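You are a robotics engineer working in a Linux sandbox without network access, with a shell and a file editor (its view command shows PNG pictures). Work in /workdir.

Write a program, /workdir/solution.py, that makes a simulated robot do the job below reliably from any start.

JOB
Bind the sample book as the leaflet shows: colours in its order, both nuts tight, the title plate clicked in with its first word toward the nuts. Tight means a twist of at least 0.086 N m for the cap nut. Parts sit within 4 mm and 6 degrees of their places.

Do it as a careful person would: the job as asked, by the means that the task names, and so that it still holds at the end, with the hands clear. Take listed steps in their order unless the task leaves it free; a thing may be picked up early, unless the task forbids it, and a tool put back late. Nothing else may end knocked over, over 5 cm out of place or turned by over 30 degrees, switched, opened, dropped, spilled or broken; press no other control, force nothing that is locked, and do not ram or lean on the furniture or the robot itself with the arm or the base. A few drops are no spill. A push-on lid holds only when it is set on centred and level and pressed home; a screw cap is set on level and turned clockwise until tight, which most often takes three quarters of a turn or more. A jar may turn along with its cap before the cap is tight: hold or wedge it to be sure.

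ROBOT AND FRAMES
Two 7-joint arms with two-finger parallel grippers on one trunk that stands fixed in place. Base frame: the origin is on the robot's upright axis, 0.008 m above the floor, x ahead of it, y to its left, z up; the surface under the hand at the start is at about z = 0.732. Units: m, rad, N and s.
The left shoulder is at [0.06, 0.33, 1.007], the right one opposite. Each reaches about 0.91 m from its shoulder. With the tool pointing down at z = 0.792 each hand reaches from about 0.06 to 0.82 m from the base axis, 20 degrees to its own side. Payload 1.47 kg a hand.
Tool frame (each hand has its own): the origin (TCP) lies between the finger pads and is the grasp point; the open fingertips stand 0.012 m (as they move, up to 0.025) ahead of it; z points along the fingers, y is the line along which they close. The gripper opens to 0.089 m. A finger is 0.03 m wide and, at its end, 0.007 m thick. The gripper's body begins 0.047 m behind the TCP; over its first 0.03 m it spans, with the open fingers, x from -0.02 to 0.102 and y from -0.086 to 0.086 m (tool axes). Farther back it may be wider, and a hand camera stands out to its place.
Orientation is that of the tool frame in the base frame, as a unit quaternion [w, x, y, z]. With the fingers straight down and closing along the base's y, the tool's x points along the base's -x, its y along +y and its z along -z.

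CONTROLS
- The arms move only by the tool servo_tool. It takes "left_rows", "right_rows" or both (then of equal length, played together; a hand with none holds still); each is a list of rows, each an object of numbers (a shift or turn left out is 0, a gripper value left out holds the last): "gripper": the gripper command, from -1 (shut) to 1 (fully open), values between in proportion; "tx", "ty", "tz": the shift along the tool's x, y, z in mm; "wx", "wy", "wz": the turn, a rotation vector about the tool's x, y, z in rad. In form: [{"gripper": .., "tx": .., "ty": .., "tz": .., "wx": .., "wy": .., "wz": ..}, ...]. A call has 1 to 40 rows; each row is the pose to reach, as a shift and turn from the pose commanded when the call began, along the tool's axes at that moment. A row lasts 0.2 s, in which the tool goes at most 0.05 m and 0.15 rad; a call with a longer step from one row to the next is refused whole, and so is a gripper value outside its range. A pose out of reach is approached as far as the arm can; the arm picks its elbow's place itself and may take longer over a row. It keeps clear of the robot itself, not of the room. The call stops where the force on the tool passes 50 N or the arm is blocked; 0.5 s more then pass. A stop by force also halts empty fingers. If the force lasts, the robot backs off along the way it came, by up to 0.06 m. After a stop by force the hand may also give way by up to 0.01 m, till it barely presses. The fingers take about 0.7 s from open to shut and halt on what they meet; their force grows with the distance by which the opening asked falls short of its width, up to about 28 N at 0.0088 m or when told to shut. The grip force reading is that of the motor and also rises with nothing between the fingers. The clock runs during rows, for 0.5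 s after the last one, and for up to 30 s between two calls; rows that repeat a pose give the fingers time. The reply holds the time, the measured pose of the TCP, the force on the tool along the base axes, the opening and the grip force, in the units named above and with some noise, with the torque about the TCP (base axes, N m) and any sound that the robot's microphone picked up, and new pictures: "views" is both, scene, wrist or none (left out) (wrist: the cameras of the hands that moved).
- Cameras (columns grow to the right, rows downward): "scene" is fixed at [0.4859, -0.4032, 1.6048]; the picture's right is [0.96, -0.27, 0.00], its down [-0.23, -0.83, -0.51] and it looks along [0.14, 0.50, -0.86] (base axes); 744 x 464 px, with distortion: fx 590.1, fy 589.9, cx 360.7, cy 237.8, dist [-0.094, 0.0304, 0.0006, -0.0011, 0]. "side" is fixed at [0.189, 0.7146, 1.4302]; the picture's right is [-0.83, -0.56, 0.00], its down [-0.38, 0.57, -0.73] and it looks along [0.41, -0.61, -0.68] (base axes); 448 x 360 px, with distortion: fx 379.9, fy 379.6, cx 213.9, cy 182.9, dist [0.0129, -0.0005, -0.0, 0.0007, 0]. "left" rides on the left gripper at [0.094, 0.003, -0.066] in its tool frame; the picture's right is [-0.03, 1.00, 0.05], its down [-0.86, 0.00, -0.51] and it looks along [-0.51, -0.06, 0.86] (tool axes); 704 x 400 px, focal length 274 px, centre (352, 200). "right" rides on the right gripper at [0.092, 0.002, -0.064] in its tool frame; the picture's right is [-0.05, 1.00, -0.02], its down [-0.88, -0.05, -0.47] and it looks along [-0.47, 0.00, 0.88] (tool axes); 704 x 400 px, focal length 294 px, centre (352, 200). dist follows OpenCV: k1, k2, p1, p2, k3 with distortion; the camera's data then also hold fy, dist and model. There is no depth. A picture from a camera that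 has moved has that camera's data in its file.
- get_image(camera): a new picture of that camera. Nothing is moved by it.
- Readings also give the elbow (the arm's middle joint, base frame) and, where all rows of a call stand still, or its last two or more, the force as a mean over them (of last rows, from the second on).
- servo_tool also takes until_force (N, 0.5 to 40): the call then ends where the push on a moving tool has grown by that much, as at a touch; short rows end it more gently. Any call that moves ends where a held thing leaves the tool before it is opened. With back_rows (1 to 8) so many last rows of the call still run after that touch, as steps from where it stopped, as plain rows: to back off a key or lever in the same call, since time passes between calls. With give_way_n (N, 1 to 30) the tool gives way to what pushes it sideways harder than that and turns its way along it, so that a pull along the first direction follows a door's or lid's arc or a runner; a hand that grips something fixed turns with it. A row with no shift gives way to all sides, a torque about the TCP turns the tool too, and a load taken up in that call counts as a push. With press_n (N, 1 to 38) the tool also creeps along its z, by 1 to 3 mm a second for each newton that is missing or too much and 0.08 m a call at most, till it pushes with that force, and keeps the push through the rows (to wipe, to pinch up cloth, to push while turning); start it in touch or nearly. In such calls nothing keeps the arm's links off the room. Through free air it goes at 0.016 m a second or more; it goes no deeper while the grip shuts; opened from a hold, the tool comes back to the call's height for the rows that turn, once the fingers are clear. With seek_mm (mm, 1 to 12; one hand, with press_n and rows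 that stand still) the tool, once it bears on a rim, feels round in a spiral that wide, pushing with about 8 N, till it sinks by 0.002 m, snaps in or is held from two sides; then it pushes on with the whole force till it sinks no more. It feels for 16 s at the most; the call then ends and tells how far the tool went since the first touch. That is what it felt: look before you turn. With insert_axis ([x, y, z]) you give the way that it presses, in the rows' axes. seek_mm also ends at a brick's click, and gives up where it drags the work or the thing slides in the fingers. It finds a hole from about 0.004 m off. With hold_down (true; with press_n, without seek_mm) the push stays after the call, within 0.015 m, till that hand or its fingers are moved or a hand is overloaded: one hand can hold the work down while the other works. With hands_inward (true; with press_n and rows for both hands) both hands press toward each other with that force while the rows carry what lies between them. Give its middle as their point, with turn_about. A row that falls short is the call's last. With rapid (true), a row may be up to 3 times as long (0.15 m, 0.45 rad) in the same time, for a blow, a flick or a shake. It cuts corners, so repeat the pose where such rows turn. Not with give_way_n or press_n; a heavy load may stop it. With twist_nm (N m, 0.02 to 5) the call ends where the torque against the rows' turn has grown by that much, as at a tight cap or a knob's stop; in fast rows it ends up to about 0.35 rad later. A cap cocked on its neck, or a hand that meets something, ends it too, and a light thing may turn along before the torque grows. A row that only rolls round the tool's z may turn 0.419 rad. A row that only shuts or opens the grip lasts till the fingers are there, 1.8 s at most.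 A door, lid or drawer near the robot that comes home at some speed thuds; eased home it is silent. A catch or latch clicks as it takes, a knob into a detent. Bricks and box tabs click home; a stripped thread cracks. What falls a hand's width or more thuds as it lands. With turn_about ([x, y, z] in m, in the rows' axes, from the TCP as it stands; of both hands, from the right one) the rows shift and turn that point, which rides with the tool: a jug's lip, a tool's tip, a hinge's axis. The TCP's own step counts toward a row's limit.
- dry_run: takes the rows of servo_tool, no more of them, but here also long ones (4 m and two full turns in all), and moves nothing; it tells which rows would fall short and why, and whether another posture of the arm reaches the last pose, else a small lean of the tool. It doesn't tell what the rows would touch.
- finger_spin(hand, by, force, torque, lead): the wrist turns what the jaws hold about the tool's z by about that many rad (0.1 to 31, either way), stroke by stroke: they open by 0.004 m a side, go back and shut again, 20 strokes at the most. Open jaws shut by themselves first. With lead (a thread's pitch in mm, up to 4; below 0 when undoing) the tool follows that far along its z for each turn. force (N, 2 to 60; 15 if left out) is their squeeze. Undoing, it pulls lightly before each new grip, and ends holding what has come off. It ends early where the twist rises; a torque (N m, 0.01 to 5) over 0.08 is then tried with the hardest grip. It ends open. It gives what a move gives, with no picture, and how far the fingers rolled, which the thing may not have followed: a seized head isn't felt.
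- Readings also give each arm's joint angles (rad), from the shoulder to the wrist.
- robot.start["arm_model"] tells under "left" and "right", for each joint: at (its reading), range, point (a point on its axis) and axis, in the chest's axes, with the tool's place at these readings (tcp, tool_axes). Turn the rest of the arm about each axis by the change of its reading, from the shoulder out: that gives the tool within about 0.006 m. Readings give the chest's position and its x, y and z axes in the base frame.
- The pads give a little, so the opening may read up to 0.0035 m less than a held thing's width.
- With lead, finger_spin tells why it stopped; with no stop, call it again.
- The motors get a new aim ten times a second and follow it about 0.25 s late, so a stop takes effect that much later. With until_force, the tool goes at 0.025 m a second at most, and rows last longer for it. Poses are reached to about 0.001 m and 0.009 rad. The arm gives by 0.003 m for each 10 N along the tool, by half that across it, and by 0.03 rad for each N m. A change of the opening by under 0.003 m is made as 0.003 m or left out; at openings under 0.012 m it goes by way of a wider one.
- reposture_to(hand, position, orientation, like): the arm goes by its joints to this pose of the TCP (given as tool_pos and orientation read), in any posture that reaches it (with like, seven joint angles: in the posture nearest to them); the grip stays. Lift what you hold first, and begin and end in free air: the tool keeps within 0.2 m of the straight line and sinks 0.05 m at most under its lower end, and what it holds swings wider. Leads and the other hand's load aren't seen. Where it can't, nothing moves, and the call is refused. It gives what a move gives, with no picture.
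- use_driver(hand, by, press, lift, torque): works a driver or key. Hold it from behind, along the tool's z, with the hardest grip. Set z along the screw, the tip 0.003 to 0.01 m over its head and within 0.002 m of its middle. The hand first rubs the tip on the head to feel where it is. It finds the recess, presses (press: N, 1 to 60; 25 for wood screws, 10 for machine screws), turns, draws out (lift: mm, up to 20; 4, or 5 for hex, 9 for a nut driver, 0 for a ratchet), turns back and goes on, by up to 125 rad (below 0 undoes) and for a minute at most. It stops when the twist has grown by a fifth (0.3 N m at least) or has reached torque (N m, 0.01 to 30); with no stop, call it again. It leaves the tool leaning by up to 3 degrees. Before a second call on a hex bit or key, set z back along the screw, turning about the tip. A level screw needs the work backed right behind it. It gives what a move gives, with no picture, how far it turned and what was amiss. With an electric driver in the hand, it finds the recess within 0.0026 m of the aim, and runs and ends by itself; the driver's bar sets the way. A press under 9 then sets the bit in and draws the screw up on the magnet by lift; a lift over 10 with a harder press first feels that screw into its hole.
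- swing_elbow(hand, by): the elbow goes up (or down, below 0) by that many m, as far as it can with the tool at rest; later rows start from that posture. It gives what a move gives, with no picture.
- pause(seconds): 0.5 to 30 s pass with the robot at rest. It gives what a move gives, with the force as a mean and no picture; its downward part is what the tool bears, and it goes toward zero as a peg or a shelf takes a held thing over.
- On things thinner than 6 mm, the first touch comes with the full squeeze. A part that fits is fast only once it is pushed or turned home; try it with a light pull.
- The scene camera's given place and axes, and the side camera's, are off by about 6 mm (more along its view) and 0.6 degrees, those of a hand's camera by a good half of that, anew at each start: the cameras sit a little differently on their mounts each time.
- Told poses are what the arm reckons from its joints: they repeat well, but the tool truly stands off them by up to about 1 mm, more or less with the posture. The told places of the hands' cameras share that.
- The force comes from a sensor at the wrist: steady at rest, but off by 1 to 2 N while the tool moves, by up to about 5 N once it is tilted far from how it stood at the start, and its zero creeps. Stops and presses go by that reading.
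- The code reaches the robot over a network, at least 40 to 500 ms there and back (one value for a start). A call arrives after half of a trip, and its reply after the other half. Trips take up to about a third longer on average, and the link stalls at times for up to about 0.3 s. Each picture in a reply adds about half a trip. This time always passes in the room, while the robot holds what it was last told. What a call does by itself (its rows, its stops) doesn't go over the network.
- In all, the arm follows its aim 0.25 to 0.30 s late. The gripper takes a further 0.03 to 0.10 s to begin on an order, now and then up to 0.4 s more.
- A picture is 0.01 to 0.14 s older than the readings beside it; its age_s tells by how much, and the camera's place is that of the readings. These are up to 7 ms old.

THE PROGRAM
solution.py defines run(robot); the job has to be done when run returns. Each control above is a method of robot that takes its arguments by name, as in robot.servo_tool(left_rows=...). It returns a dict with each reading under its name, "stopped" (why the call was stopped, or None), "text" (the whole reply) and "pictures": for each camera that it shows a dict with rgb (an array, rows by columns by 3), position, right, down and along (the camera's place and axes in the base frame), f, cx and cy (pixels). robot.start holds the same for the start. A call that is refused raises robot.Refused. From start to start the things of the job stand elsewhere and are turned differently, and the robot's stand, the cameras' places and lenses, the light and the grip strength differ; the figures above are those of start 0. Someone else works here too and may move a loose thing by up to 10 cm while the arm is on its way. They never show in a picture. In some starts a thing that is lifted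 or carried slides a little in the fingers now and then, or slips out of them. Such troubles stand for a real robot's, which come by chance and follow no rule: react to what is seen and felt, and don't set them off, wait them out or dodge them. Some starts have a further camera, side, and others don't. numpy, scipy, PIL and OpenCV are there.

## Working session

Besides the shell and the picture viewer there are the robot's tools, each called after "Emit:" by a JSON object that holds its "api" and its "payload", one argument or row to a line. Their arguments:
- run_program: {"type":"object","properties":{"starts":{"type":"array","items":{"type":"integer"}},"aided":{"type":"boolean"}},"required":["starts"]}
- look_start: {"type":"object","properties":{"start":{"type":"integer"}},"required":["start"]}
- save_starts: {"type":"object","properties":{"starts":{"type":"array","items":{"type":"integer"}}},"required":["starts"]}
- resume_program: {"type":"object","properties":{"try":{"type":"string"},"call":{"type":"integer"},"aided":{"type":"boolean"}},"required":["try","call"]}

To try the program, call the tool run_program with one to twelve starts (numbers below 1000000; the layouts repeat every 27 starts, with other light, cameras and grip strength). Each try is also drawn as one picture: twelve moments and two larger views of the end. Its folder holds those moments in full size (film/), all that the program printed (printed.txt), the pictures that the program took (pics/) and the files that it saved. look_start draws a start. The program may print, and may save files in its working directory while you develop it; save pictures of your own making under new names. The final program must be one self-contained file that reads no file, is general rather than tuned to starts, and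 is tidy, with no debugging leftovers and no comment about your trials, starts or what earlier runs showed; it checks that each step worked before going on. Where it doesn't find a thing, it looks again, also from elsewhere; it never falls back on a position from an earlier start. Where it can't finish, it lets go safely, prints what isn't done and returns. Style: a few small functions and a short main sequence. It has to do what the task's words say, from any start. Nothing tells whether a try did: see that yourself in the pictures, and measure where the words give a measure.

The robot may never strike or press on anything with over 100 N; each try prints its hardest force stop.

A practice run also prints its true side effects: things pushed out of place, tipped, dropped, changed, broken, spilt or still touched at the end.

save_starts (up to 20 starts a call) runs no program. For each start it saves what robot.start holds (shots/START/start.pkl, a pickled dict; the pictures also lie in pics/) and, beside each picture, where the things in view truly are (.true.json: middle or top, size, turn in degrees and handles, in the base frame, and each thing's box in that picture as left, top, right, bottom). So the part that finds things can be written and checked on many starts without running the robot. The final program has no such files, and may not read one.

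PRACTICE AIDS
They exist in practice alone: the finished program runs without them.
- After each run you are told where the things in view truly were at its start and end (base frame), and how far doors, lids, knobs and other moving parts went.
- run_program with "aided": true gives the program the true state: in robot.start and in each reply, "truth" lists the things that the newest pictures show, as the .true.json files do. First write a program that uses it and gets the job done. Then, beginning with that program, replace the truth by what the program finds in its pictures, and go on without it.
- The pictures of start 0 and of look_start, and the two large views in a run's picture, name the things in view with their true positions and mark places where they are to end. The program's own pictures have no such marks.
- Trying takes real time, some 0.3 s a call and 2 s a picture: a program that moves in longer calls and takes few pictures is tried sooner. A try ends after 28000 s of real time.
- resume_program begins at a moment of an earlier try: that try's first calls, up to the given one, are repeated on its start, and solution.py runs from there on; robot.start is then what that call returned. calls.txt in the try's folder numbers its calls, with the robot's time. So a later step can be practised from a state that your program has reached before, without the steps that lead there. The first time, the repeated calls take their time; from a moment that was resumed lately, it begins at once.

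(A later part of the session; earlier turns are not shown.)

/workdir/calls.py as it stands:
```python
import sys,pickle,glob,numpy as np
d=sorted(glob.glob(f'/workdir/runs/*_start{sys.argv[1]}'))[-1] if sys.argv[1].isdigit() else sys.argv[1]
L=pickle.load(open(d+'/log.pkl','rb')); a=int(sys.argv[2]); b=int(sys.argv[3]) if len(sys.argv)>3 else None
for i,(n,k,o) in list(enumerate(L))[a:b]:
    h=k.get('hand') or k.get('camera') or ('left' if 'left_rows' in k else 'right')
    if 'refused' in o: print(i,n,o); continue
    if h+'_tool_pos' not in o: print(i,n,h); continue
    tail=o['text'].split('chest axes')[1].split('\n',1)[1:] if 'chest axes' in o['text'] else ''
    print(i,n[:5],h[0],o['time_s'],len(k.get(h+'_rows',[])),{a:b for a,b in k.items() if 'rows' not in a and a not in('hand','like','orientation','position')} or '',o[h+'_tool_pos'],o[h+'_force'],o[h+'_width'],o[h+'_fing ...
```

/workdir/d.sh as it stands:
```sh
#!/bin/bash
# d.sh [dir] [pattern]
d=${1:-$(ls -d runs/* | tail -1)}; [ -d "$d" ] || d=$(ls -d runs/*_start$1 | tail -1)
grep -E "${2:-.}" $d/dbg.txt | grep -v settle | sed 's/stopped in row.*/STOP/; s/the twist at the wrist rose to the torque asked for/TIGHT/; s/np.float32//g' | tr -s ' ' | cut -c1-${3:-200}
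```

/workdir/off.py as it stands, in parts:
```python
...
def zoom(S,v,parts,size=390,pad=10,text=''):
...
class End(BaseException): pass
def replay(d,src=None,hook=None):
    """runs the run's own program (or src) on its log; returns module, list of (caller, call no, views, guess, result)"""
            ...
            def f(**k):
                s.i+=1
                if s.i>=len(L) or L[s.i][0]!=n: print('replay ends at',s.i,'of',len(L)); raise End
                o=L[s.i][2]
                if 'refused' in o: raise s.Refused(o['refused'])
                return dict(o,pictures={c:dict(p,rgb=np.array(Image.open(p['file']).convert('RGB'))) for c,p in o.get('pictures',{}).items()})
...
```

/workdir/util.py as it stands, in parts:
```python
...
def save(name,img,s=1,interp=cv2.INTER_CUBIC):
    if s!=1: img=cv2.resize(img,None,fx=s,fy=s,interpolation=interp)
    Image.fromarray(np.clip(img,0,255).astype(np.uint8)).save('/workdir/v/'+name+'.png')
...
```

View /workdir/v/a.png

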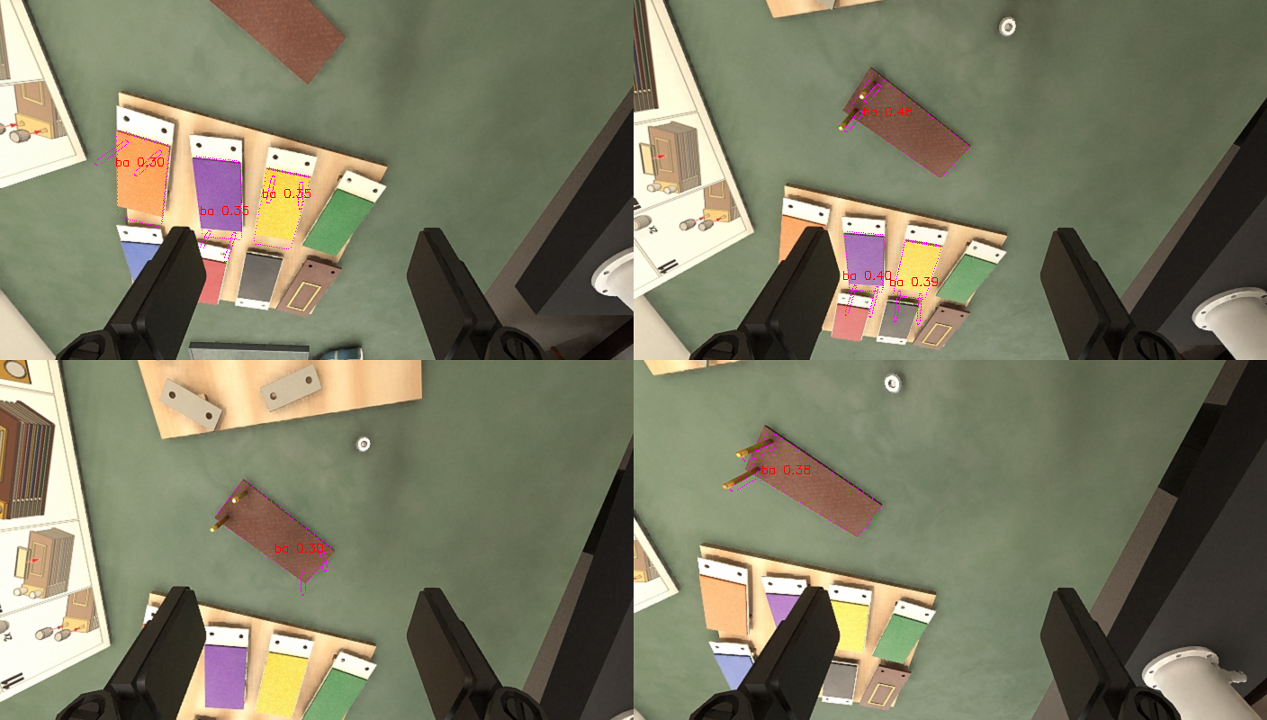

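```bash
cd /workdir && for d in runs/01[1-9]_* runs/032_start0; do [ -f $d/log.pkl ] && echo $d $(grep -h -m1 -A3 'def bring_back_cover' $d/solution.py >/dev/null; grep -h -m1 'grasp(arm, cover' $d/solution.py) $(cat $d/dbg.txt $d/printed.txt 2>/dev/null | grep -m1 grasp | tr -s ' '); done; python calls.py runs/032_start24 30 36 | cut -c1-150;  python calls.py runs/032_start24 58 66 | cut -c1-150; for s in 0 24; do ./d.sh $s 'caught|!!' | tr '\n' ';'; echo; ./d.sh $s '^  book' | awk '{printf "%s:%s ",$2,$NF}'; echo;  ./d.sh $s '^  held' | awk '{printf "%s ",$NF}'; echo; done
```

```text
runs/011_start1 grasp(arm, cover, grip_on(arm, cover))
runs/012_start1 grasp(arm, cover, grip_on(arm, cover)) grasp [-49.2 -0. -22.4 -0.4 1.9 -0.7] -0.0014 0.6 [-0.3, -0.2, 0.7]
runs/013_start1 grasp(arm, cover, grip_on(arm, cover)) grasp [-49.1 -0.3 -22.1 -1.4 0.7 1.9] -0.0013 1.2 [-0.1, -0.2, 0.3]
runs/013_start10 grasp(arm, cover, grip_on(arm, cover))
runs/013_start24 grasp(arm, cover, grip_on(arm, cover)) grasp [-49.4 -0.2 -23.1 5. -2.8 -3.5] -0.0028 1.3 [-0.1, -0.2, 0.8]
runs/014_start1 grasp(arm, cover, grip_on(arm, cover), squeeze=0.006) grasp [-48. 0.3 -22.7 5.2 0.6 -4.4] -0.0048 1.6 [0.4, -0.5, 1.5]
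runs/014_start24 grasp(arm, cover, grip_on(arm, cover), squeeze=0.006) grasp [-48. 0.3 -25.8 -4.8 -2.8 -3.5] -0.0055 1.2 [-0.9, 0.5, 4.4]
runs/015_start1 grasp(arm, cover, grip_on(arm, cover), squeeze=0.006)
runs/016_start1 grasp(arm, cover, grip_on(arm, cover), squeeze=0.006)
runs/017_start1 grasp(arm, cover, grip_on(arm, cover), squeeze=0.006)
runs/018_start1 grasp(arm, cover, grip_on(arm, cover), squeeze=0.006)
runs/019_start1 grasp(arm, cover, raised(grip_on(arm, cover), 0.012)) grasp [ 0.1 0. -36.4 2. 1.9 -0.6] -0.0073 3.6 [0.2, -0.6, 1.5]
runs/019_start24 grasp(arm, cover, raised(grip_on(arm, cover), 0.012)) grasp [ -1. -0. -34.8 -2.9 2.6 -6.7] 0.0007 0.0 [0.4, -0.2, 0.2]
runs/032_start0 grasp(arm, cover, raised(grip_on(arm, cover), 0.012)) grasp [ -0.2 0.3 -37.1 7.6 0.2 4. ] -0.007 4.5 [-0.5, 0.2, 2.1]
30 servo l 48.4 2  [0.6253, 0.1141, 0.7862] [-0.7, 0.3, 2.6] 0.0324 5.5  
31 servo l 49.6 5  [0.6253, 0.1134, 0.8399] [0.2, 0.0, -0.3] 0.0324 4.3 stopped in row 3 (left hand): the held thing left the tool;  
32 servo l 51.4 6  [0.6264, 0.1148, 0.8137] [-0.9, 0.7, 5.9] 0.032 3.4  
33 servo l 52.4 8 {'until_force': 2.5} [0.6257, 0.1148, 0.8119] [0.5, -0.2, -0.3] 0.032 2.6 stopped in row 2 (left hand): the force on the tool change
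34 servo l 53.6 2  [0.6257, 0.1148, 0.812] [0.2, 0.1, 0.0] 0.0488 0.1  
35 servo l 55.1 5  [0.6252, 0.1146, 0.8659] [0.1, 0.1, 0.1] 0.0488 0.0  
58 servo l 93.7 6 {'until_force': 2.5} [0.6258, 0.1154, 0.7857] [0.0, 0.1, 0.2] 0.0484 0.0  
59 servo l 95.3 2  [0.6256, 0.1148, 0.7868] [0.1, 0.7, 2.9] 0.032 3.2  
60 servo l 96.9 5  [0.625, 0.1156, 0.8651] [0.4, 0.2, -0.5] 0.0316 2.1  
61 servo l 99.8 12  [0.3892, -0.0191, 0.8119] [0.4, 0.2, -0.3] 0.0316 2.8  
62 servo l 102.2 7 {'until_force': 2.5} [0.3896, -0.0195, 0.7876] [0.4, -0.3, 0.4] 0.0316 3.1 stopped in row 7 (left hand): the force on the tool chan
63 servo l 103.3 2  [0.3896, -0.0195, 0.7876] [0.3, 0.2, 0.3] 0.0491 0.0  
64 servo l 104.8 5  [0.3894, -0.0191, 0.8652] [0.2, 0.1, -0.2] 0.0491 0.1  
65 servo l 108.0 13  [0.5497, 0.3006, 0.9206] [0.2, 0.1, 0.2] 0.0491 0.1  
 caught 6.8; caught 6.3; caught 7.0; caught 6.2; caught 6.5; caught 6.1; caught 6.9; caught 6.4;!! first nut: the right arm fell short (STOP;!! second nut: the right arm fell short (out of reach) 503; caught 1.6;!! title plate: the fingers did not close on the title plate 611;!! title plate: the fingers did not close on the title plate 627;!! title plate: the fingers did not close on the title plate 642;!! title plate: the fingers did not close on the title plate 657;
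2:0.92 1:0.94 2:0.86 1:0.87 2:0.85 1:0.94 2:0.85 1:0.86 2:0.85 1:0.95 2:0.84 1:0.86 2:0.87 1:0.96 2:0.85 1:0.85 2:0.83 1:0.96 2:0.84 1:0.84 2:0.86 1:0.96 2:0.87 1:0.83 2:0.84 1:0.94 2:0.85 1:0.85 2:0.84 1:0.86 2:0.81 1:0.59 2:0.62 2:0.61 2:0.62 2:0.65 2:0.71 2:0.7 2:0.71 2:0.71 2:0.7 2:0.71 2:0.71 2:0.71 2:0.7 
0.79 0.75 0.65 0.78 0.77 0.68 0.92 0.93 0.84 0.81 0.81 0.73 0.95 0.94 0.85 0.81 0.83 0.7 0.96 0.97 0.88 0.79 0.81 0.75 0.96 0.95 0.86 0.8 0.83 0.71 0.96 0.96 0.84 0.78 0.82 0.68 0.89 0.87 0.79 0.76 0.8 0.72 0.92 0.91 0.84 0.93 0.93 0.56 0.72 0.78 0.75 0.77 
!! back cover: the left arm fell short (STOP; caught 6.9; caught 6.3; caught 6.2; caught 7.0; caught 6.5; caught 6.1; caught 6.3; caught 5.7;!! leaf 7: the left arm fell short (STOP; caught 5.7;!! second nut: the fingers did not close on the nut 544;!! second nut: the fingers did not close on the nut 573;!! second nut: the fingers did not close on the nut 598;!! second nut: the fingers did not close on the nut 620;
2:0.91 1:0.93 2:0.87 1:0.86 2:0.87 1:0.94 2:0.87 1:0.86 2:0.84 1:0.94 2:0.87 1:0.86 2:0.78 1:0.94 2:0.88 1:0.87 2:0.85 1:0.93 2:0.87 1:0.83 2:0.83 1:0.93 2:0.88 1:0.83 2:0.87 1:0.95 2:0.88 1:0.87 2:0.87 1:0.84 2:0.83 1:0.44 2:0.7 2:0.68 2:0.65 
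0.87 0.87 0.76 0.74 0.81 0.71 0.92 0.92 0.78 0.75 0.78 0.65 0.92 0.92 0.79 0.77 0.79 0.72 0.95 0.95 0.81 0.73 0.79 0.7 0.92 0.92 0.83 0.76 0.83 0.74 0.95 0.94 0.86 0.74 0.82 0.7 0.77 0.81 0.72 0.77 0.78 0.71 0.91 0.89 0.84 0.95 0.93 0.66 0.78 0.75 
```

```bash
cd /workdir && cat bias.py | head -30; for s in 0 24; do ./d.sh $s '==|caught' | grep -B1 caught | grep == | cut -d' ' -f2,3 | tr '\n' ','; echo; done; ./d.sh 0 | sed -n '/== leaf 3/,/== leaf 5/p'; grep -A12 '== spacer 3' runs/032_start0/dbg.txt | grep settle
```

```text
import sys
from off import *
np.set_printoptions(suppress=True,linewidth=200,precision=1)
def bias(d,src=None,show=True):
    S,F=replay(d,src); L=log(d); rows=[]
    H={f[1]:f for f in F if 'check_hold' in f[0]}; B={f[1]:f for f in F if 'sight_book' in f[0]}
    bi=sorted(B)
    for a,b in zip(bi,bi[1:]):
        if len(B[a][2])!=2 or len(B[b][2])!=1: continue
        hs=[H[i] for i in sorted(H) if a<=i<b]; first=[f for f in F if 'check_hold' in f[0] and f[1]==a][0][3]
        hand=S.V[hs[-1][1]].hand; side=S.V[hs[-1][1]].arm.side
        A=S.Arm(types.SimpleNamespace(start=L[b-3][2]),side)
        r=[first.pose[:3,3]]+[hs[k][4].pose[:3,3] for k in (0,-2,-1)]+[(np.linalg.inv(hand)@B[a][4].pose)[:2,3],(np.linalg.inv(A.pose)@B[b][4].pose)[:2,3]]
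        rows.append((first.kind,np.concatenate(r)*1000))
    for k in ('leaf','spacer','front cover','brass strip'):
        R=np.array([r for kk,r in rows if kk==k])
        if len(R):
            if show: print(R)
            print(k,R.mean(0))
    return S,F,H,B
if __name__=='__main__':
    print('grasp xyz | held view | held over | held in | posts before (hand at entry) | posts after (hand at release)')
    for a in sys.argv[1:]: bias(a,show=len(sys.argv)<3)
spacer 1,spacer 2,spacer 3,spacer 4,spacer 5,leaf 6,spacer 6,brass strip,second nut,
leaf 1,spacer 1,spacer 2,spacer 3,spacer 4,leaf 5,spacer 5,spacer 6,brass strip,
== leaf 3 293.5 166
found leaf 2 [0.6452 0.2776 0.7471] -91.8 0.99
 grasp [-40.4 0.7 -19.8 -8.1 -1.3 7.1] -0.0002 22.4 [0.4, 0.1, -0.1]
 book 2 [ 388.3 -17.3 732.2 1568.2] 0.85
 held [-40.4 -0.2 -19.5 -5.3 -9.8 1.9] 0.95
 held [-40.2 0.1 -19.3 -6.4 -9.3 3.4] 0.94
 held [-40.4 0.3 -19.1 -4.5 -10.2 3. ] 0.85
 thread leaf 0.0012 [0.0, 0.0, -0.6] 375.8
 book 1 [ 388.2 -17.2 732.2 1566.9] 0.95
== spacer 3 339.2 187
found spacer None [ 0.6959 -0.1448 0.7497] 101.5 0.95
 grasp [ 0. -0. -17.5 -3141.1 -2.5 -3.1] -0.0002 28.0 [0.0, -0.4, -0.2]
 book 2 [ 388.5 -17. 733. 1564.1] 0.84
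 held [ 0.6 0.1 -17.7 3140.1 -3.9 -1.8] 0.81
 held [ 0.6 -0.3 -17.5 3139.8 -4.4 -1. ] 0.83
 caught 7.0
 held [ 0.3 -0.4 -17.9 3138.7 4.8 -1.9] 0.7
 thread spacer 0.0006 [0.3, -0.6, 0.5] 416.2
 book 1 [ 388.3 -16.4 733. 1566.2] 0.86
== leaf 4 425.1 208
found leaf 3 [0.4949 0.279 0.7478] 83.1 0.98
 grasp [-41.7 -0.7 -19. 4.5 0. 0. ] -0.0002 22.2 [0.2, 0.2, 0.0]
 book 2 [ 388. -16.6 732.2 1565.4] 0.87
 held [-41.9 0.2 -19. -5.6 -8.1 0.5] 0.96
 held [-42. 0.3 -19.3 -5.5 -8.7 1.3] 0.97
 held [-41.8 0.2 -19. -7.1 -8.7 0.2] 0.88
 thread leaf 0.0016 [0.0, -0.4, -0.3] 454.1
 book 1 [ 387.3 -16.8 732.2 1566.1] 0.96
== spacer 4 423.4 229
found spacer None [ 0.6926 -0.202 0.7501] 61.0 0.96
 grasp [ -0.1 -0.3 -19.2 3134.1 -0.7 -2.7] -0.0002 22.4 [0.3, -0.2, 0.0]
 book 2 [ 388. -16.2 733. 1558.8] 0.85
 held [ 0.3 -0.1 -19.4 3140.1 -2.7 -1.9] 0.79
 held [ 0.5 -0.1 -19.2 3139. 0.9 -3.2] 0.81
 caught 6.2
 held [ 0.5 0.1 -19.2 3138.2 7.4 -4.8] 0.75
 thread spacer 0.0005 [0.4, -0.7, -0.1] 494.4
 book 1 [ 388.1 -15.9 733. 1565.2] 0.85
== leaf 5 461.3 250
   settle [ 0.2  0.1 -0.2  0.5  1.8  3.8]
```

```bash
cd /workdir && cat > over.py <<'E'
import sys
from off import *
ims=[]
for d in sys.argv[1:]:
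    S,F=replay(d); H={f[1]:f for f in F if 'check_hold' in f[0] and 'line_up' in f[0] and f[4].kind=='spacer'}; B={f[1]:f for f in F if 'sight_book' in f[0]}
    for i in sorted(H)[1:7:2]:
        v=S.V[i]; held=S.replace(H[i][4],pose=v.hand@H[i][4].pose); b=B[max(k for k in B if k<i)][4]; v.held=None
        im=zoom(S,v,[held,S.replace(b,layers=('spacer',)*16)],size=430,pad=2); ims.append(im[100:330])
    for i in [k for k in sorted(B) if len(B[k][2])==2 and B[k][2][0].arm.side=='right'][2:3]:
        for v in B[i][2]: ims.append(zoom(S,v,[B[i][4]],size=430,pad=4)[150:380])
    ims.append(ims[-1]*0)
save('a',tile(ims,3))
E
python over.py runs/032_start0 runs/032_start24 >/dev/null 2>&1; python bias.py runs/032_start0 runs/032_start24 2>/dev/null | grep -v ':'
```

```text
grasp xyz | held view | held over | held in | posts before (hand at entry) | posts after (hand at release)
leaf [-41.6   0.  -19.2 -41.6   0.  -18.6 -41.7   0.1 -18.6 -41.7   0.1 -18.7 -41.2  -0.2 -41.7   0.2]
spacer [ -0.1   0.  -18.6   0.3   0.1 -18.6   0.3  -0.  -18.5   0.3  -0.1 -18.5   0.    0.1  -0.4   0.1]
front cover [-41.5   0.  -17.9 -41.9  -0.2 -18.  -41.9   0.2 -18.1 -41.6  -0.  -18.2 -41.6  -0.7 -41.1  -0.7]
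brass strip [  0.1   0.  -18.7   1.1   0.4 -18.8   1.1  -0.3 -18.8   1.3  -0.1 -19.    1.5   0.5   1.4  -0.1]
leaf [-43.1   0.  -19.9 -43.3  -0.3 -19.5 -43.3  -0.2 -19.4 -43.2  -0.2 -19.7 -43.2  -0.4 -43.4  -0.2]
spacer [ -0.    0.  -18.8   0.7   0.3 -19.    0.8   0.2 -19.    0.8   0.2 -19.1   0.9   0.3   0.2   0.4]
front cover [-43.1   0.  -18.2 -43.   -0.3 -18.3 -43.   -0.3 -18.3 -43.2   0.4 -18.5 -45.1   0.4 -44.4   0.1]
brass strip [ -0.8   0.  -18.2   0.3   0.3 -18.    0.5   0.4 -18.    0.3  -0.1 -18.2   2.1   0.5   0.6  -0. ]
```

View /workdir/v/a.png

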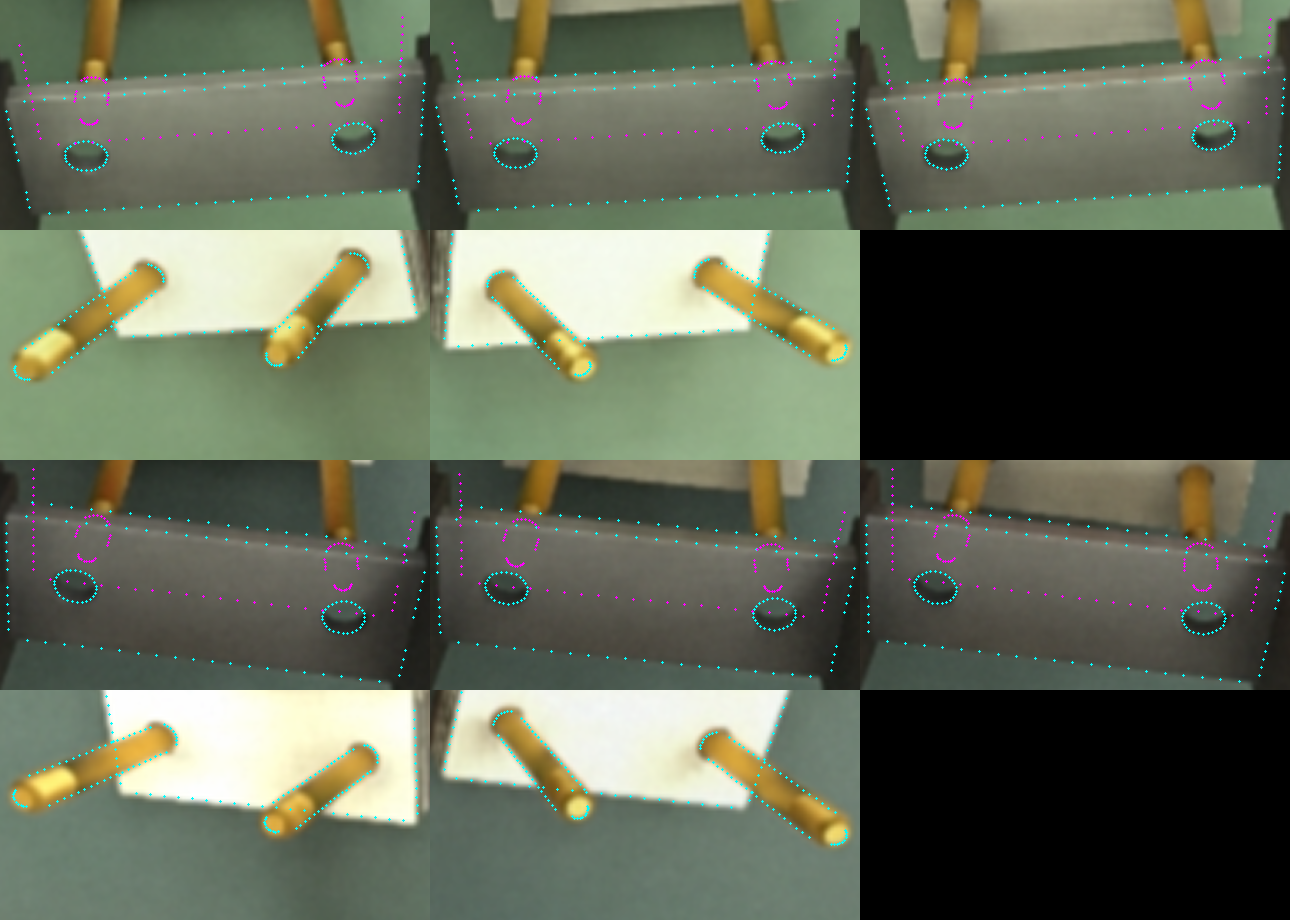

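```bash
cd /workdir && wc -l src/*.py && cat src/a_core.py src/b_view.py
```

```text
   63 src/a_core.py
   58 src/b_view.py
  381 src/c_vision.py
  107 src/d_arm.py
  378 src/e_job.py
  170 src/f_nuts.py
   72 src/g_main.py
 1229 total
"""Binds the sample book: leaves and spacers in the leaflet's order, cover, strip, nuts and title plate.

Poses are 4 x 4 matrices in the base frame. A part's frame lies on its underside, midway between its
holes, with x toward the book's free end. A hand's frame is its tool frame turned over, so that z
points up when the fingers point down, and x points away from the hand's camera.
"""
from copy import copy
from dataclasses import dataclass, replace
from itertools import chain

import cv2
import numpy as np
from numpy.linalg import inv, norm
from scipy.optimize import linear_sum_assignment
from scipy.spatial.transform import Rotation

MM = 0.001
QUARTER = np.pi / 2
TURNED_OVER = np.diag([-1.0, 1.0, -1.0, 1.0])
FULL_OPENING = 0.0888
NOMINAL_TABLE = 0.74
UPRIGHT_REACH = 0.705  # from the shoulder, with the fingers pointing down
TRAVEL = 0.115  # the height over the table at which a loaded hand clears everything
THREAD_PITCH = 0.8  # mm
TIGHT = 0.11  # N m, safely over the 0.086 asked for
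ELBOW_UP = [0.2, 0.0, 0.0, 2.0, 0.0, 1.2, -1.5]
LOOKING_AHEAD = [0.5, 0.3, -0.2, 1.8, 0.0, 0.5, -2.6]


class Trouble(Exception):
    """A step that did not work."""


# ---------------------------------------------------------------- geometry

def frame(x=0.0, y=0.0, z=0.0, yaw=0.0, pitch=0.0, roll=0.0):
    (cy, cp, cr), (sy, sp, sr) = np.cos([yaw, pitch, roll]), np.sin([yaw, pitch, roll])
    return np.array([[cy * cp, cy * sp * sr - sy * cr, cy * sp * cr + sy * sr, x],
                     [sy * cp, sy * sp * sr + cy * cr, sy * sp * cr - cy * sr, y],
                     [-sp, cp * sr, cp * cr, z],
                     [0.0, 0.0, 0.0, 1.0]])


def coordinates(pose):
    return np.r_[pose[:3, 3], Rotation.from_matrix(pose[:3, :3]).as_euler("ZYX")]


def apply(pose, points):
    return np.asarray(points) @ pose[:3, :3].T + pose[:3, 3]


def raised(pose, height):
    return frame(z=height) @ pose


def wrapped(angle):
    return (angle + np.pi) % (2 * np.pi) - np.pi


def fingertip(opening):
    """How far the fingertips stand beyond the tool's centre at this opening."""
    return np.sqrt(0.055 ** 2 - (opening / 2 - 0.009) ** 2) - 0.030


# ---------------------------------------------------------------- pictures

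class View:
    """One picture of a hand's camera."""

    def __init__(self, picture, arm):
        self.arm, self.hand, self.opening, self.held = arm, arm.pose, arm.opening, arm.held
        self.told = frame(*picture["position"])
        self.told[:3, :3] = Rotation.from_matrix(np.c_[picture["right"], picture["down"], picture["along"]]).as_matrix()
        self.focal, self.middle = picture["f"], np.array([picture["cx"], picture["cy"]]) - 0.5
        self.rgb = cv2.GaussianBlur(np.asarray(picture["rgb"], np.float32) / 255, (0, 0), 0.6)
        self.lab = cv2.cvtColor(self.rgb, cv2.COLOR_RGB2Lab)

    @property
    def pose(self):
        return self.told @ self.arm.camera_error

    def from_hand(self):
        """The same view, placed in the hand's frame."""
        view = copy(self)
        view.told, view.hand = inv(self.hand) @ self.told, np.eye(4)
        return view

    def pixels(self, points, nudge=np.eye(4)):
        local = apply(inv(self.pose @ nudge), points)
        return self.focal * local[..., :2] / np.maximum(local[..., 2:], MM) + self.middle

    def point(self, pixels, height):
        """Where the rays through these pixels meet a level plane."""
        flat = (np.asarray(pixels, float) - self.middle) / self.focal
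        rays = flat @ self.pose[:3, :2].T + self.pose[:3, 2]
        return self.pose[:3, 3] + rays * (height - self.pose[2, 3]) / rays[..., 2:]

    def shows(self, points):
        """Which points lie within the picture and not behind the fingers or what they hold."""
        seen = (np.abs(self.pixels(points) - self.middle) < self.middle - 3).all(-1)
        eye = apply(inv(self.hand), self.pose[:3, 3])
        rays = apply(inv(self.hand), points) - eye
        for x in (-0.016, 0.0, 0.016):
            share = (x - eye[0]) / np.maximum(rays[..., 0], 1e-6)
            out = np.abs(eye[1] + share * rays[..., 1]) - self.opening / 2
            up = eye[2] + share * rays[..., 2] + fingertip(self.opening)
            seen &= ~((share < 1) & (up > -0.003) & (out > -0.001) & (out < 0.010 + 0.5 * up))
        if self.held:
            share = (self.held.pose[2, 3] - eye[2]) / np.minimum(rays[..., 2], -1e-6)
            seen &= (share > 0.85) | (self.held.gap(eye + share[..., None] * rays) > 0.003)
        return seen


def sample(image, pixels):
    return cv2.remap(image, np.float32(pixels), None, cv2.INTER_LINEAR, borderMode=cv2.BORDER_REPLICATE)


def grid(pose, xs, ys):
    x, y = np.meshgrid(xs, ys)
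    return apply(pose, np.dstack([x, y, 0 * x]))
```

```bash
cd /workdir && cat src/c_vision.py
```

```text
# ---------------------------------------------------------------- shapes, in mm at nominal size

SLABS = {  # near end, far end, half width, thickness
    "back cover": (-10.3, 115.8, 26.6, 3.3),
    "front cover": (-10.3, 115.8, 26.6, 3.3),
    "leaf": (-10.4, 114.5, 26.0, 2.0),
    "spacer": (-10.4, 10.4, 26.0, 2.7),
    "brass strip": (-10.4, 10.4, 26.0, 3.7),
    "title plate": (-30.0, 30.0, 11.7, 4.5),
    "title frame": (-33.2, 33.2, 15.0, 2.0),
    "nut": (-7.2, 7.2, 7.2, 13.6),
}
POSTS = (-17.26, 17.26)
POST_RADIUS, POST_TOP, HOLE_RADIUS = 2.25, 51.8, 2.7
NUT_RADIUS, NUT_TOP, NUT_SHOULDER, NUT_COLLAR = 7.1, 13.6, 3.4, 4.6
CLOTH_START, CLOTH_TOP = 14.6, 4.7
FRAME_MIDDLE, FRAME_TOP = 66.2, 5.3
PANELS = [(x, y, 0) for x in (176.7, 91.8) for y in (156, 78, 0, -78, -156)]  # lower edges of the leaflet's steps
LEAF_COUNT = 7


@dataclass
class Part:
    kind: str
    pose: np.ndarray
    unit: float  # metres for each nominal millimetre
    quality: float = 0.0
    colour: np.ndarray = None
    layers: tuple = ()  # what is threaded on its posts
    nuts: int = 0  # how many of its posts are capped

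    @property
    def middle(self):
        near, far, _, top = np.multiply(SLABS[self.kind], self.unit)
        return apply(self.pose, [(near + far) / 2, 0, top / 2 if self.kind == "nut" else 0])

    @property
    def height(self):
        return sum(SLABS[kind][3] for kind in (self.kind, *self.layers))

    def gap(self, points):
        """How far outside the part's outline the points lie."""
        near, far, half, _ = np.multiply(SLABS[self.kind], self.unit)
        local = apply(inv(self.pose), points)
        return np.max([near - local[..., 0], local[..., 0] - far, np.abs(local[..., 1]) - half], axis=0)


def line(a, b):
    """Points along an edge, each with the edge's direction."""
    a, b = np.array(a, float), np.array(b, float)
    count = int(np.clip(norm(b - a) / 1.5, 4, 20))
    return np.c_[np.linspace(a, b, count + 2)[1:-1], np.tile((b - a) / norm(b - a), (count, 1))]


def arc(x, y, z, radius, facing=0.0, span=2 * np.pi):
    count = int(span * (3 + radius / 2))
    angle = facing + span * ((np.arange(count) + 0.5) / count - 0.5)
    c, s = np.cos(angle), np.sin(angle)
    return np.c_[x + radius * c, y + radius * s, z + 0 * c, -s, c, 0 * c]


def box(eye, near, far, half, low, top):
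    """The four sides of a box: their upper edges, and the lower ones of those that face the eye."""
    sides = [((near, -half), (near, half), eye[0] < near), ((near, -half), (far, -half), eye[1] < -half),
             ((near, half), (far, half), eye[1] > half), ((far, -half), (far, half), eye[0] > far)]
    return [np.vstack([line((*a, z), (*b, z)) for z in {top, low if facing else top}]) for a, b, facing in sides]


def flanks(eye, y, radius, low, top):
    """The two outlines of an upright cylinder."""
    toward = np.arctan2(eye[1] - y, eye[0])
    graze = np.arccos(min(radius / np.hypot(eye[0], eye[1] - y), 1))
    feet = [(radius * np.cos(a), y + radius * np.sin(a)) for a in (toward - graze, toward + graze)]
    return np.vstack([line((*foot, low), (*foot, top)) for foot in feet])


def post(eye, y, foot):
    away = np.arctan2(y - eye[1], -eye[0])
    return np.vstack([flanks(eye, y, POST_RADIUS, foot, POST_TOP - 2), arc(0, y, POST_TOP, 1.2, away, 3),
                      arc(0, y, foot, POST_RADIUS, away + np.pi, 2)])


def nut_edges(eye, upright):
    """The edges that stand out on a shiny cap nut as it stands, lies or stands on its head."""
    toward = np.arctan2(eye[1], eye[0])
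    if upright > 0.7:
        return [arc(0, 0, NUT_TOP, NUT_RADIUS, facing, np.pi) for facing in (0, np.pi)]
    bore = [arc(0, 0, 0, POST_RADIUS)] if eye[2] < -0.4 * norm(eye[:2]) else []
    if upright < -0.7:
        return bore + [arc(0, 0, NUT_SHOULDER, NUT_RADIUS, toward + np.pi, np.pi), arc(0, 0, NUT_TOP, NUT_RADIUS, toward, np.pi)]
    streaks = [line((x, y, 5), (x, y, 12)) for x, y in arc(0, 0, 0, NUT_RADIUS, toward, 1.4)[::2, :2]]
    rims = [arc(0, 0, z, radius, toward + np.pi * facing, 2.0) for z, radius, facing in
            ((0, NUT_COLLAR, eye[2] < 0), (NUT_SHOULDER, NUT_RADIUS, False), (NUT_TOP, NUT_RADIUS, eye[2] > NUT_TOP))]
    return bore + rims + [flanks(eye, 0, NUT_RADIUS, NUT_SHOULDER + 1, NUT_TOP - 2), np.vstack(streaks)]


def edges(part, eye):
    """The part's edges as seen from the eye, feature by feature."""
    if part.kind == "nut":
        return nut_edges(eye, part.pose[2, 2])
    near, far, half, top = SLABS[part.kind]
    holes = [arc(0, y, top, HOLE_RADIUS) for y in POSTS]
    outline = box(eye, near, far, half, 0, top)
    if part.kind == "leaf":
        cloth = box(eye, CLOTH_START, far - 0.6, half - 0.6, CLOTH_TOP - 0.7, CLOTH_TOP - 0.7)
        return [np.vstack(box(eye, near, CLOTH_START, half, 0, top)[:3])] + cloth + holes
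    if part.kind == "front cover":
        rims = [box(eye, FRAME_MIDDLE - a, FRAME_MIDDLE + a, b, FRAME_TOP, FRAME_TOP) for a, b in ((33.2, 15), (30.1, 11.9))]
        return outline + [np.vstack(rim) for rim in rims] + [np.vstack(holes)]
    if part.kind == "title frame":
        return outline + box(eye, -30.1, 30.1, 11.9, top, top)
    if part.kind == "back cover":
        if part.layers:
            sides = box(eye, *SLABS["spacer"][:3], part.height, part.height)
            outline = [sides[0], np.vstack(sides[1:])] if "brass strip" in part.layers else [np.vstack(sides[:3])]
        caps = [arc(0, y, part.height + NUT_TOP, NUT_RADIUS) for y in POSTS[:part.nuts]]
        return outline + caps + [post(eye, y, part.height) for y in POSTS[part.nuts:]]
    return outline if part.kind == "title plate" else outline + holes


# ---------------------------------------------------------------- fitting shapes to pictures

def visible_edges(view, part):
    """The edge points that the view shows, and the number of the feature that each belongs to."""
    features = edges(part, apply(inv(part.pose), view.pose[:3, 3]) / part.unit)
    points = np.vstack(features)
    numbers = np.repeat(np.arange(len(features)), [len(feature) for feature in features])
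    seen = view.shows(apply(part.pose, points[:, :3] * part.unit))
    return points[seen], numbers[seen]


def projected(view, part, points):
    """Edge points as pixels, with unit vectors along and across the edge."""
    pixels = view.pixels(apply(part.pose, points[:, :3] * part.unit))
    along = view.pixels(apply(part.pose, (points[:, :3] + 0.1 * points[:, 3:]) * part.unit)) - pixels
    along /= norm(along, axis=1, keepdims=True) + 1e-12
    return pixels, along, along[:, ::-1] * [1, -1]


def contrast(view, spots, across, along):
    """How fast the colour changes at the spots in the direction across."""
    rise = sum(sample(view.lab, spots + (k * along + 0.75 * across)[:, None])
               - sample(view.lab, spots + (k * along - 0.75 * across)[:, None]) for k in (-1, 0, 1))
    return norm(rise, axis=2) / 4.5


def nearest_edges(view, pixels, along, across, reach):
    """How far across from each pixel the picture has an edge, and how sure that is."""
    steps = np.arange(-2.5 * reach - 1, 2.5 * reach + 1.1, 0.5)
    strength = contrast(view, pixels[:, None] + steps[:, None] * across[:, None], across, along)
    before, here, after = strength[:, :-2], strength[:, 1:-1], strength[:, 2:]
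    peak = (here > before) & (here >= after)
    offset = steps[1:-1] + 0.25 * peak * (after - before) / np.maximum(2 * here - before - after, 1e-6)
    sure = peak * here ** 2 / (here ** 2 + 4) * np.exp(-0.5 * (offset / reach) ** 2)
    best = np.arange(len(pixels)), (sure * here).argmax(1)
    return offset[best], sure[best]


def quality(views, part, shifts=np.zeros((1, 3))):
    """From 0 to 1 for each shift of the part: how well the pictures have edges along each of its features."""
    scores = []
    for view in views:
        points, numbers = visible_edges(view, part)
        if len(points) < 20:
            return np.zeros(len(shifts))
        _, along, across = projected(view, part, points)
        spots = view.pixels(apply(part.pose, points[:, None, :3] * part.unit) + shifts)
        good, bad = contrast(view, spots, across, along) ** 2, contrast(view, spots, along, across) ** 2
        agreement = (good - bad) / (good + bad + 1)
        scores += [agreement[numbers == n].mean(0) for n in set(numbers) if (numbers == n).sum() >= 6]
    return np.exp(np.log(np.maximum(scores, 0.03)).mean(0)) if scores else np.zeros(len(shifts))


def scan(views, part, reach):
    """The part at the best of the places within reach that lie level with it."""
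    steps = np.arange(-reach, reach + MM / 2, MM)
    shifts = grid(np.eye(4), steps, steps).reshape(-1, 3)
    scores = quality(views, part, shifts)
    return replace(part, pose=frame(*shifts[scores.argmax()]) @ part.pose, quality=scores.max())


def fit(views, part, spread, reach=3.0, calibrating=False):
    """The part, moved till its edges lie on those in the views.

    The spread tells how far off its six coordinates may be. When calibrating, the part's size
    and the error in the camera's place are found too.
    """
    camera_spread = [0.04] + [3 * MM] * 3 + [0.006] * 3
    spread = np.r_[spread, camera_spread if calibrating else np.zeros(7)]
    basis = np.diag(spread)[spread > 0]
    state = np.zeros(len(basis))

    def moved(change):
        return replace(part, pose=part.pose @ frame(*change[:6]), unit=part.unit * (1 + change[6]))

    def pixels_after(view, points, change):
        there = moved(change)
        return view.pixels(apply(there.pose, points[:, :3] * there.unit), frame(*change[7:]))

    for width in np.r_[np.geomspace(reach, 0.8, 6), 0.8]:
        stiffness, pull, change = np.eye(len(basis)), -state, state @ basis
        for view in views:
            points = visible_edges(view, moved(change))[0]
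            if len(points):
                pixels = pixels_after(view, points, change)
                _, along, across = projected(view, moved(change), points)
                offset, sure = nearest_edges(view, pixels, along, across, width)
                slopes = np.array([((pixels_after(view, points, change + 1e-3 * b) - pixels) * across).sum(1)
                                   for b in basis]) / 1e-3
                stiffness = stiffness + (slopes * sure) @ slopes.T / (3 * width) ** 2
                pull = pull + slopes @ (sure * offset) / (3 * width) ** 2
        state = state + np.linalg.solve(stiffness, pull)
    if calibrating:
        views[0].arm.camera_error = views[0].arm.camera_error @ frame(*(state @ basis)[7:])
    found = moved(state @ basis)
    return replace(found, quality=quality(views, found)[0])


LYING_FLAT = (5 * MM, 5 * MM, 8 * MM, 0.08, 0, 0)
ON_THE_TABLE = (3 * MM, 3 * MM, 0, 0.05, 0, 0)
IN_THE_FINGERS = (2 * MM, 0.5 * MM, MM, 0.01, 0.02, 0.01)
SURE = 0.8
STANDING, ON_ITS_HEAD = [(0, 0)], [(0, np.pi)]
ON_ITS_SIDE = [(yaw, QUARTER) for yaw in np.radians(np.arange(0, 360, 10))]


def best(parts):
    return max(parts, key=lambda part: part.quality)


def refit(views, part, spread, enough, shifts):
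    """Like fit, but if that is not good enough, it also starts from these shifted poses."""
    found = fit(views, part, spread, reach=4)
    if found.quality < enough:
        found = best([found] + [fit(views, replace(part, pose=part.pose @ shift), spread, reach=4) for shift in shifts])
    return fit(views, found, spread, reach=2)


def edge_field(view, points):
    """The picture's edges on a grid of points, as complex numbers of twice their normal's angle."""
    lab = cv2.GaussianBlur(sample(view.lab, view.pixels(points)), (0, 0), 0.7)
    rise = np.gradient(lab, axis=1) + 1j * np.gradient(lab, axis=0)
    return view.shows(points) * (rise ** 2).sum(2) / ((np.abs(rise) ** 2).sum(2) + 4)


def outlines(view, height, length, kernel, yaws, most):
    """The poses at which a level outline stands out best; the kernel gives its edges as edge_field does."""
    cell = max(length / 80, 0.9 * MM)
    level = frame(*view.pose[:2, 3], height, coordinates(view.hand)[3])
    above = view.pose[2, 3] - height
    points = grid(level, np.arange(-0.2 * above, 1.25 * above, cell), np.arange(-1.25 * above, 1.25 * above, cell))
    margin = int(0.6 * length / cell) + 3
    field = np.pad(edge_field(view, points), margin)
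    field = np.float32(np.dstack([field.real, field.imag]))
    y, x = np.mgrid[-margin:margin + 1, -margin:margin + 1]
    turned = [kernel((x + 1j * y) * np.exp(-1j * yaw), cell) * np.exp(2j * yaw) for yaw in yaws]
    scores = [cv2.matchTemplate(field, np.float32(np.dstack([k.real, k.imag])), cv2.TM_CCORR) for k in turned]
    score, yaw = np.max(scores, 0), np.take(yaws, np.argmax(scores, 0))
    for _ in range(most):
        _, top, _, (column, row) = cv2.minMaxLoc(score)
        if top < 0.3:
            return
        cv2.circle(score, (column, row), 15, 0, -1)
        yield frame(*points[row, column], coordinates(level)[3] + yaw[row, column])


def rectangles(view, height, length, width, most):
    def kernel(cells, cell):
        u, v = np.abs(cells.real) - length / 2 / cell, np.abs(cells.imag) - width / 2 / cell
        ends, sides = np.exp(-u ** 2 / 4) * (v < 0), np.exp(-v ** 2 / 2) * (u < 0)
        return 0.4 * ends / ends.sum() - 0.6 * sides / sides.sum()

    return outlines(view, height, length, kernel, np.radians(np.arange(0, 180, 4)), most)


def rings(view, height, radius, most):
    def kernel(cells, cell):
        rim = np.exp(-(np.abs(cells) - radius / cell) ** 2 / 2)
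        return rim / rim.sum() * np.exp(2j * np.angle(cells))

    return outlines(view, height, 2 * radius, kernel, [0.0], most)


def patch(view, part, xs, ys, z, image=None):
    """The picture's colours on a grid of the part's own points."""
    points = grid(part.pose @ frame(z=z * part.unit), np.multiply(xs, part.unit), np.multiply(ys, part.unit))
    return sample(view.rgb if image is None else image, view.pixels(points))


def whole(view, part):
    near, far, half, _ = np.multiply(SLABS[part.kind], part.unit)
    return view.shows(grid(part.pose, np.linspace(near, far, 8), np.linspace(-half, half, 5))).mean() > 0.9


def face_colour(view, part):
    near, far, _, top = SLABS[part.kind]
    return np.median(patch(view, part, np.linspace(-7, 7, 9) + (near + far) / 2, np.linspace(-9, 9, 9), top), (0, 1))


def flat_parts(view, models, enough=SURE):
    """The parts that are like one of these like-sized models and lie level at about their height."""
    near, far, half, _ = np.multiply(SLABS[models[0].kind], models[0].unit)
    top, found = models[0].height * models[0].unit, []
    for middle in rectangles(view, models[0].pose[2, 3] + top, *sorted([far - near, 2 * half], reverse=True), 12):
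        if all(norm(middle[:2, 3] - other.middle[:2]) > half for other in found):
            yaws = [QUARTER] if far - near < 2 * half else [0, np.pi]
            poses = [middle @ frame(yaw=yaw) @ frame(-(near + far) / 2, 0, -top) for yaw in yaws]
            part = best(fit([view], replace(model, pose=pose), LYING_FLAT) for model in models for pose in poses)
            if part.quality > enough and whole(view, part):
                found.append(replace(part, colour=face_colour(view, part)))
    return found


def nut_at(views, middles, unit, attitudes):
    """The nut near one of these points, in whichever of the attitudes suits the views best."""
    poses = [frame(*middle, *attitude) @ frame(z=-unit * NUT_TOP / 2) for middle in middles for attitude in attitudes]
    return best(scan(views, Part("nut", pose, unit), 0.006) for pose in poses)


def likely_nuts(view, height, unit):
    nuts = [nut_at([view], [ring[:3, 3]], unit, STANDING) for ring in rings(view, height + 0.002, 7.5 * unit, 10)]
    return [nut for nut in nuts if nut.quality > 0.6]


def title_plates(view, height, unit):
    """The plates in the view that bear the title, each turned so that it reads along its x."""
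    title = cv2.putText(np.zeros((80, 560), np.uint8), "BOOK CLOTHS", (10, 60), cv2.FONT_HERSHEY_SIMPLEX, 2, 255, 8)
    x, y, columns, rows = cv2.boundingRect(title)
    title = cv2.resize(np.float32(title[y:y + rows, x:x + columns]), (192, 18), interpolation=cv2.INTER_AREA)
    title = cv2.GaussianBlur(title, (0, 0), 2)

    def likeness(plate):
        ink = -patch(view, plate, np.arange(-26, 26.1, 0.25), np.arange(4, -4.1, -0.25), plate.height).mean(2)
        return cv2.matchTemplate(ink, title, cv2.TM_CCOEFF_NORMED).max()

    for plate in flat_parts(view, [Part("title plate", frame(z=height), unit)]):
        worse, better = sorted([plate, replace(plate, pose=plate.pose @ frame(yaw=np.pi))], key=likeness)
        if likeness(better) > max(0.3, likeness(worse) + 0.15):
            yield better


def tint(colour):
    """A colour's hue as a unit vector, which shrinks toward zero for greys."""
    chroma = colour - colour.mean(-1, keepdims=True)
    return chroma / np.maximum(norm(chroma, axis=-1, keepdims=True), 0.25 * colour.max(-1, keepdims=True) + 0.05)


def brassy(colour):
    red, green, blue = colour + 0.02
    return np.log(green ** 2 / (red * blue)) > 0.33


def find_leaflet(view, table):
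    """The standing leaflet, found by its pattern of drawings and blank paper."""
    ink = [np.add(panel, (*spot, 0)) for panel in PANELS for spot in ((37, 20), (30, 0), (24, -20))]
    ink += [(x, y, 0) for x in (-9, 42) for y in (10, -20, -50, -108, -182)] + [(-9, 100, 0), (-9, 190, 0)]
    paper = [np.add(panel, (*spot, 0)) for panel in PANELS for spot in ((60, -22), (8, 25), (4, 0))]
    paper += [(6, y, 0) for y in range(-190, 110, 40)] + [(60, 180, 0), (65, -55, 0), (45, -78, 0)]
    points, pattern = np.vstack(ink + paper) * MM, np.r_[np.zeros(len(ink)), np.ones(len(paper))]
    feet = grid(frame(z=table), np.arange(0.68, 1.02, 0.005), np.arange(-0.25, 0.4, 0.008)).reshape(-1, 3)
    blank = cv2.GaussianBlur(view.rgb.min(2), (0, 0), 1.5)
    guesses = []
    for yaw in np.arange(-0.4, 0.41, 0.04):
        for size in (0.94, 0.98, 1.02, 1.06):
            leaning = frame(yaw=yaw, pitch=-1.055)
            values = sample(blank, view.pixels(feet[:, None] + apply(leaning, points * size)))
            match = values @ (pattern - pattern.mean()) / ((values.std(1) + 0.02) * pattern.std() * len(pattern))
            guesses.append(Part("leaflet", frame(*feet[match.argmax()]) @ leaning, size * MM, match.max()))
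    return best(guesses)


def leaflet_colours(view, leaflet):
    """The colour of the leaf that each step adds: the deepest in its drawing, against the paper's white."""
    colours = []
    for x, y, _ in PANELS[1:LEAF_COUNT + 1]:
        pixels = patch(view, leaflet, x + np.arange(24, 62), y + np.arange(-28, 10), 0).reshape(-1, 3)
        pixels, share = pixels[pixels.min(1).argsort()], len(pixels) // 6
        colours.append(np.median(pixels[:share], 0) / np.median(pixels[-share // 2:], 0))
    return np.array(colours)
```

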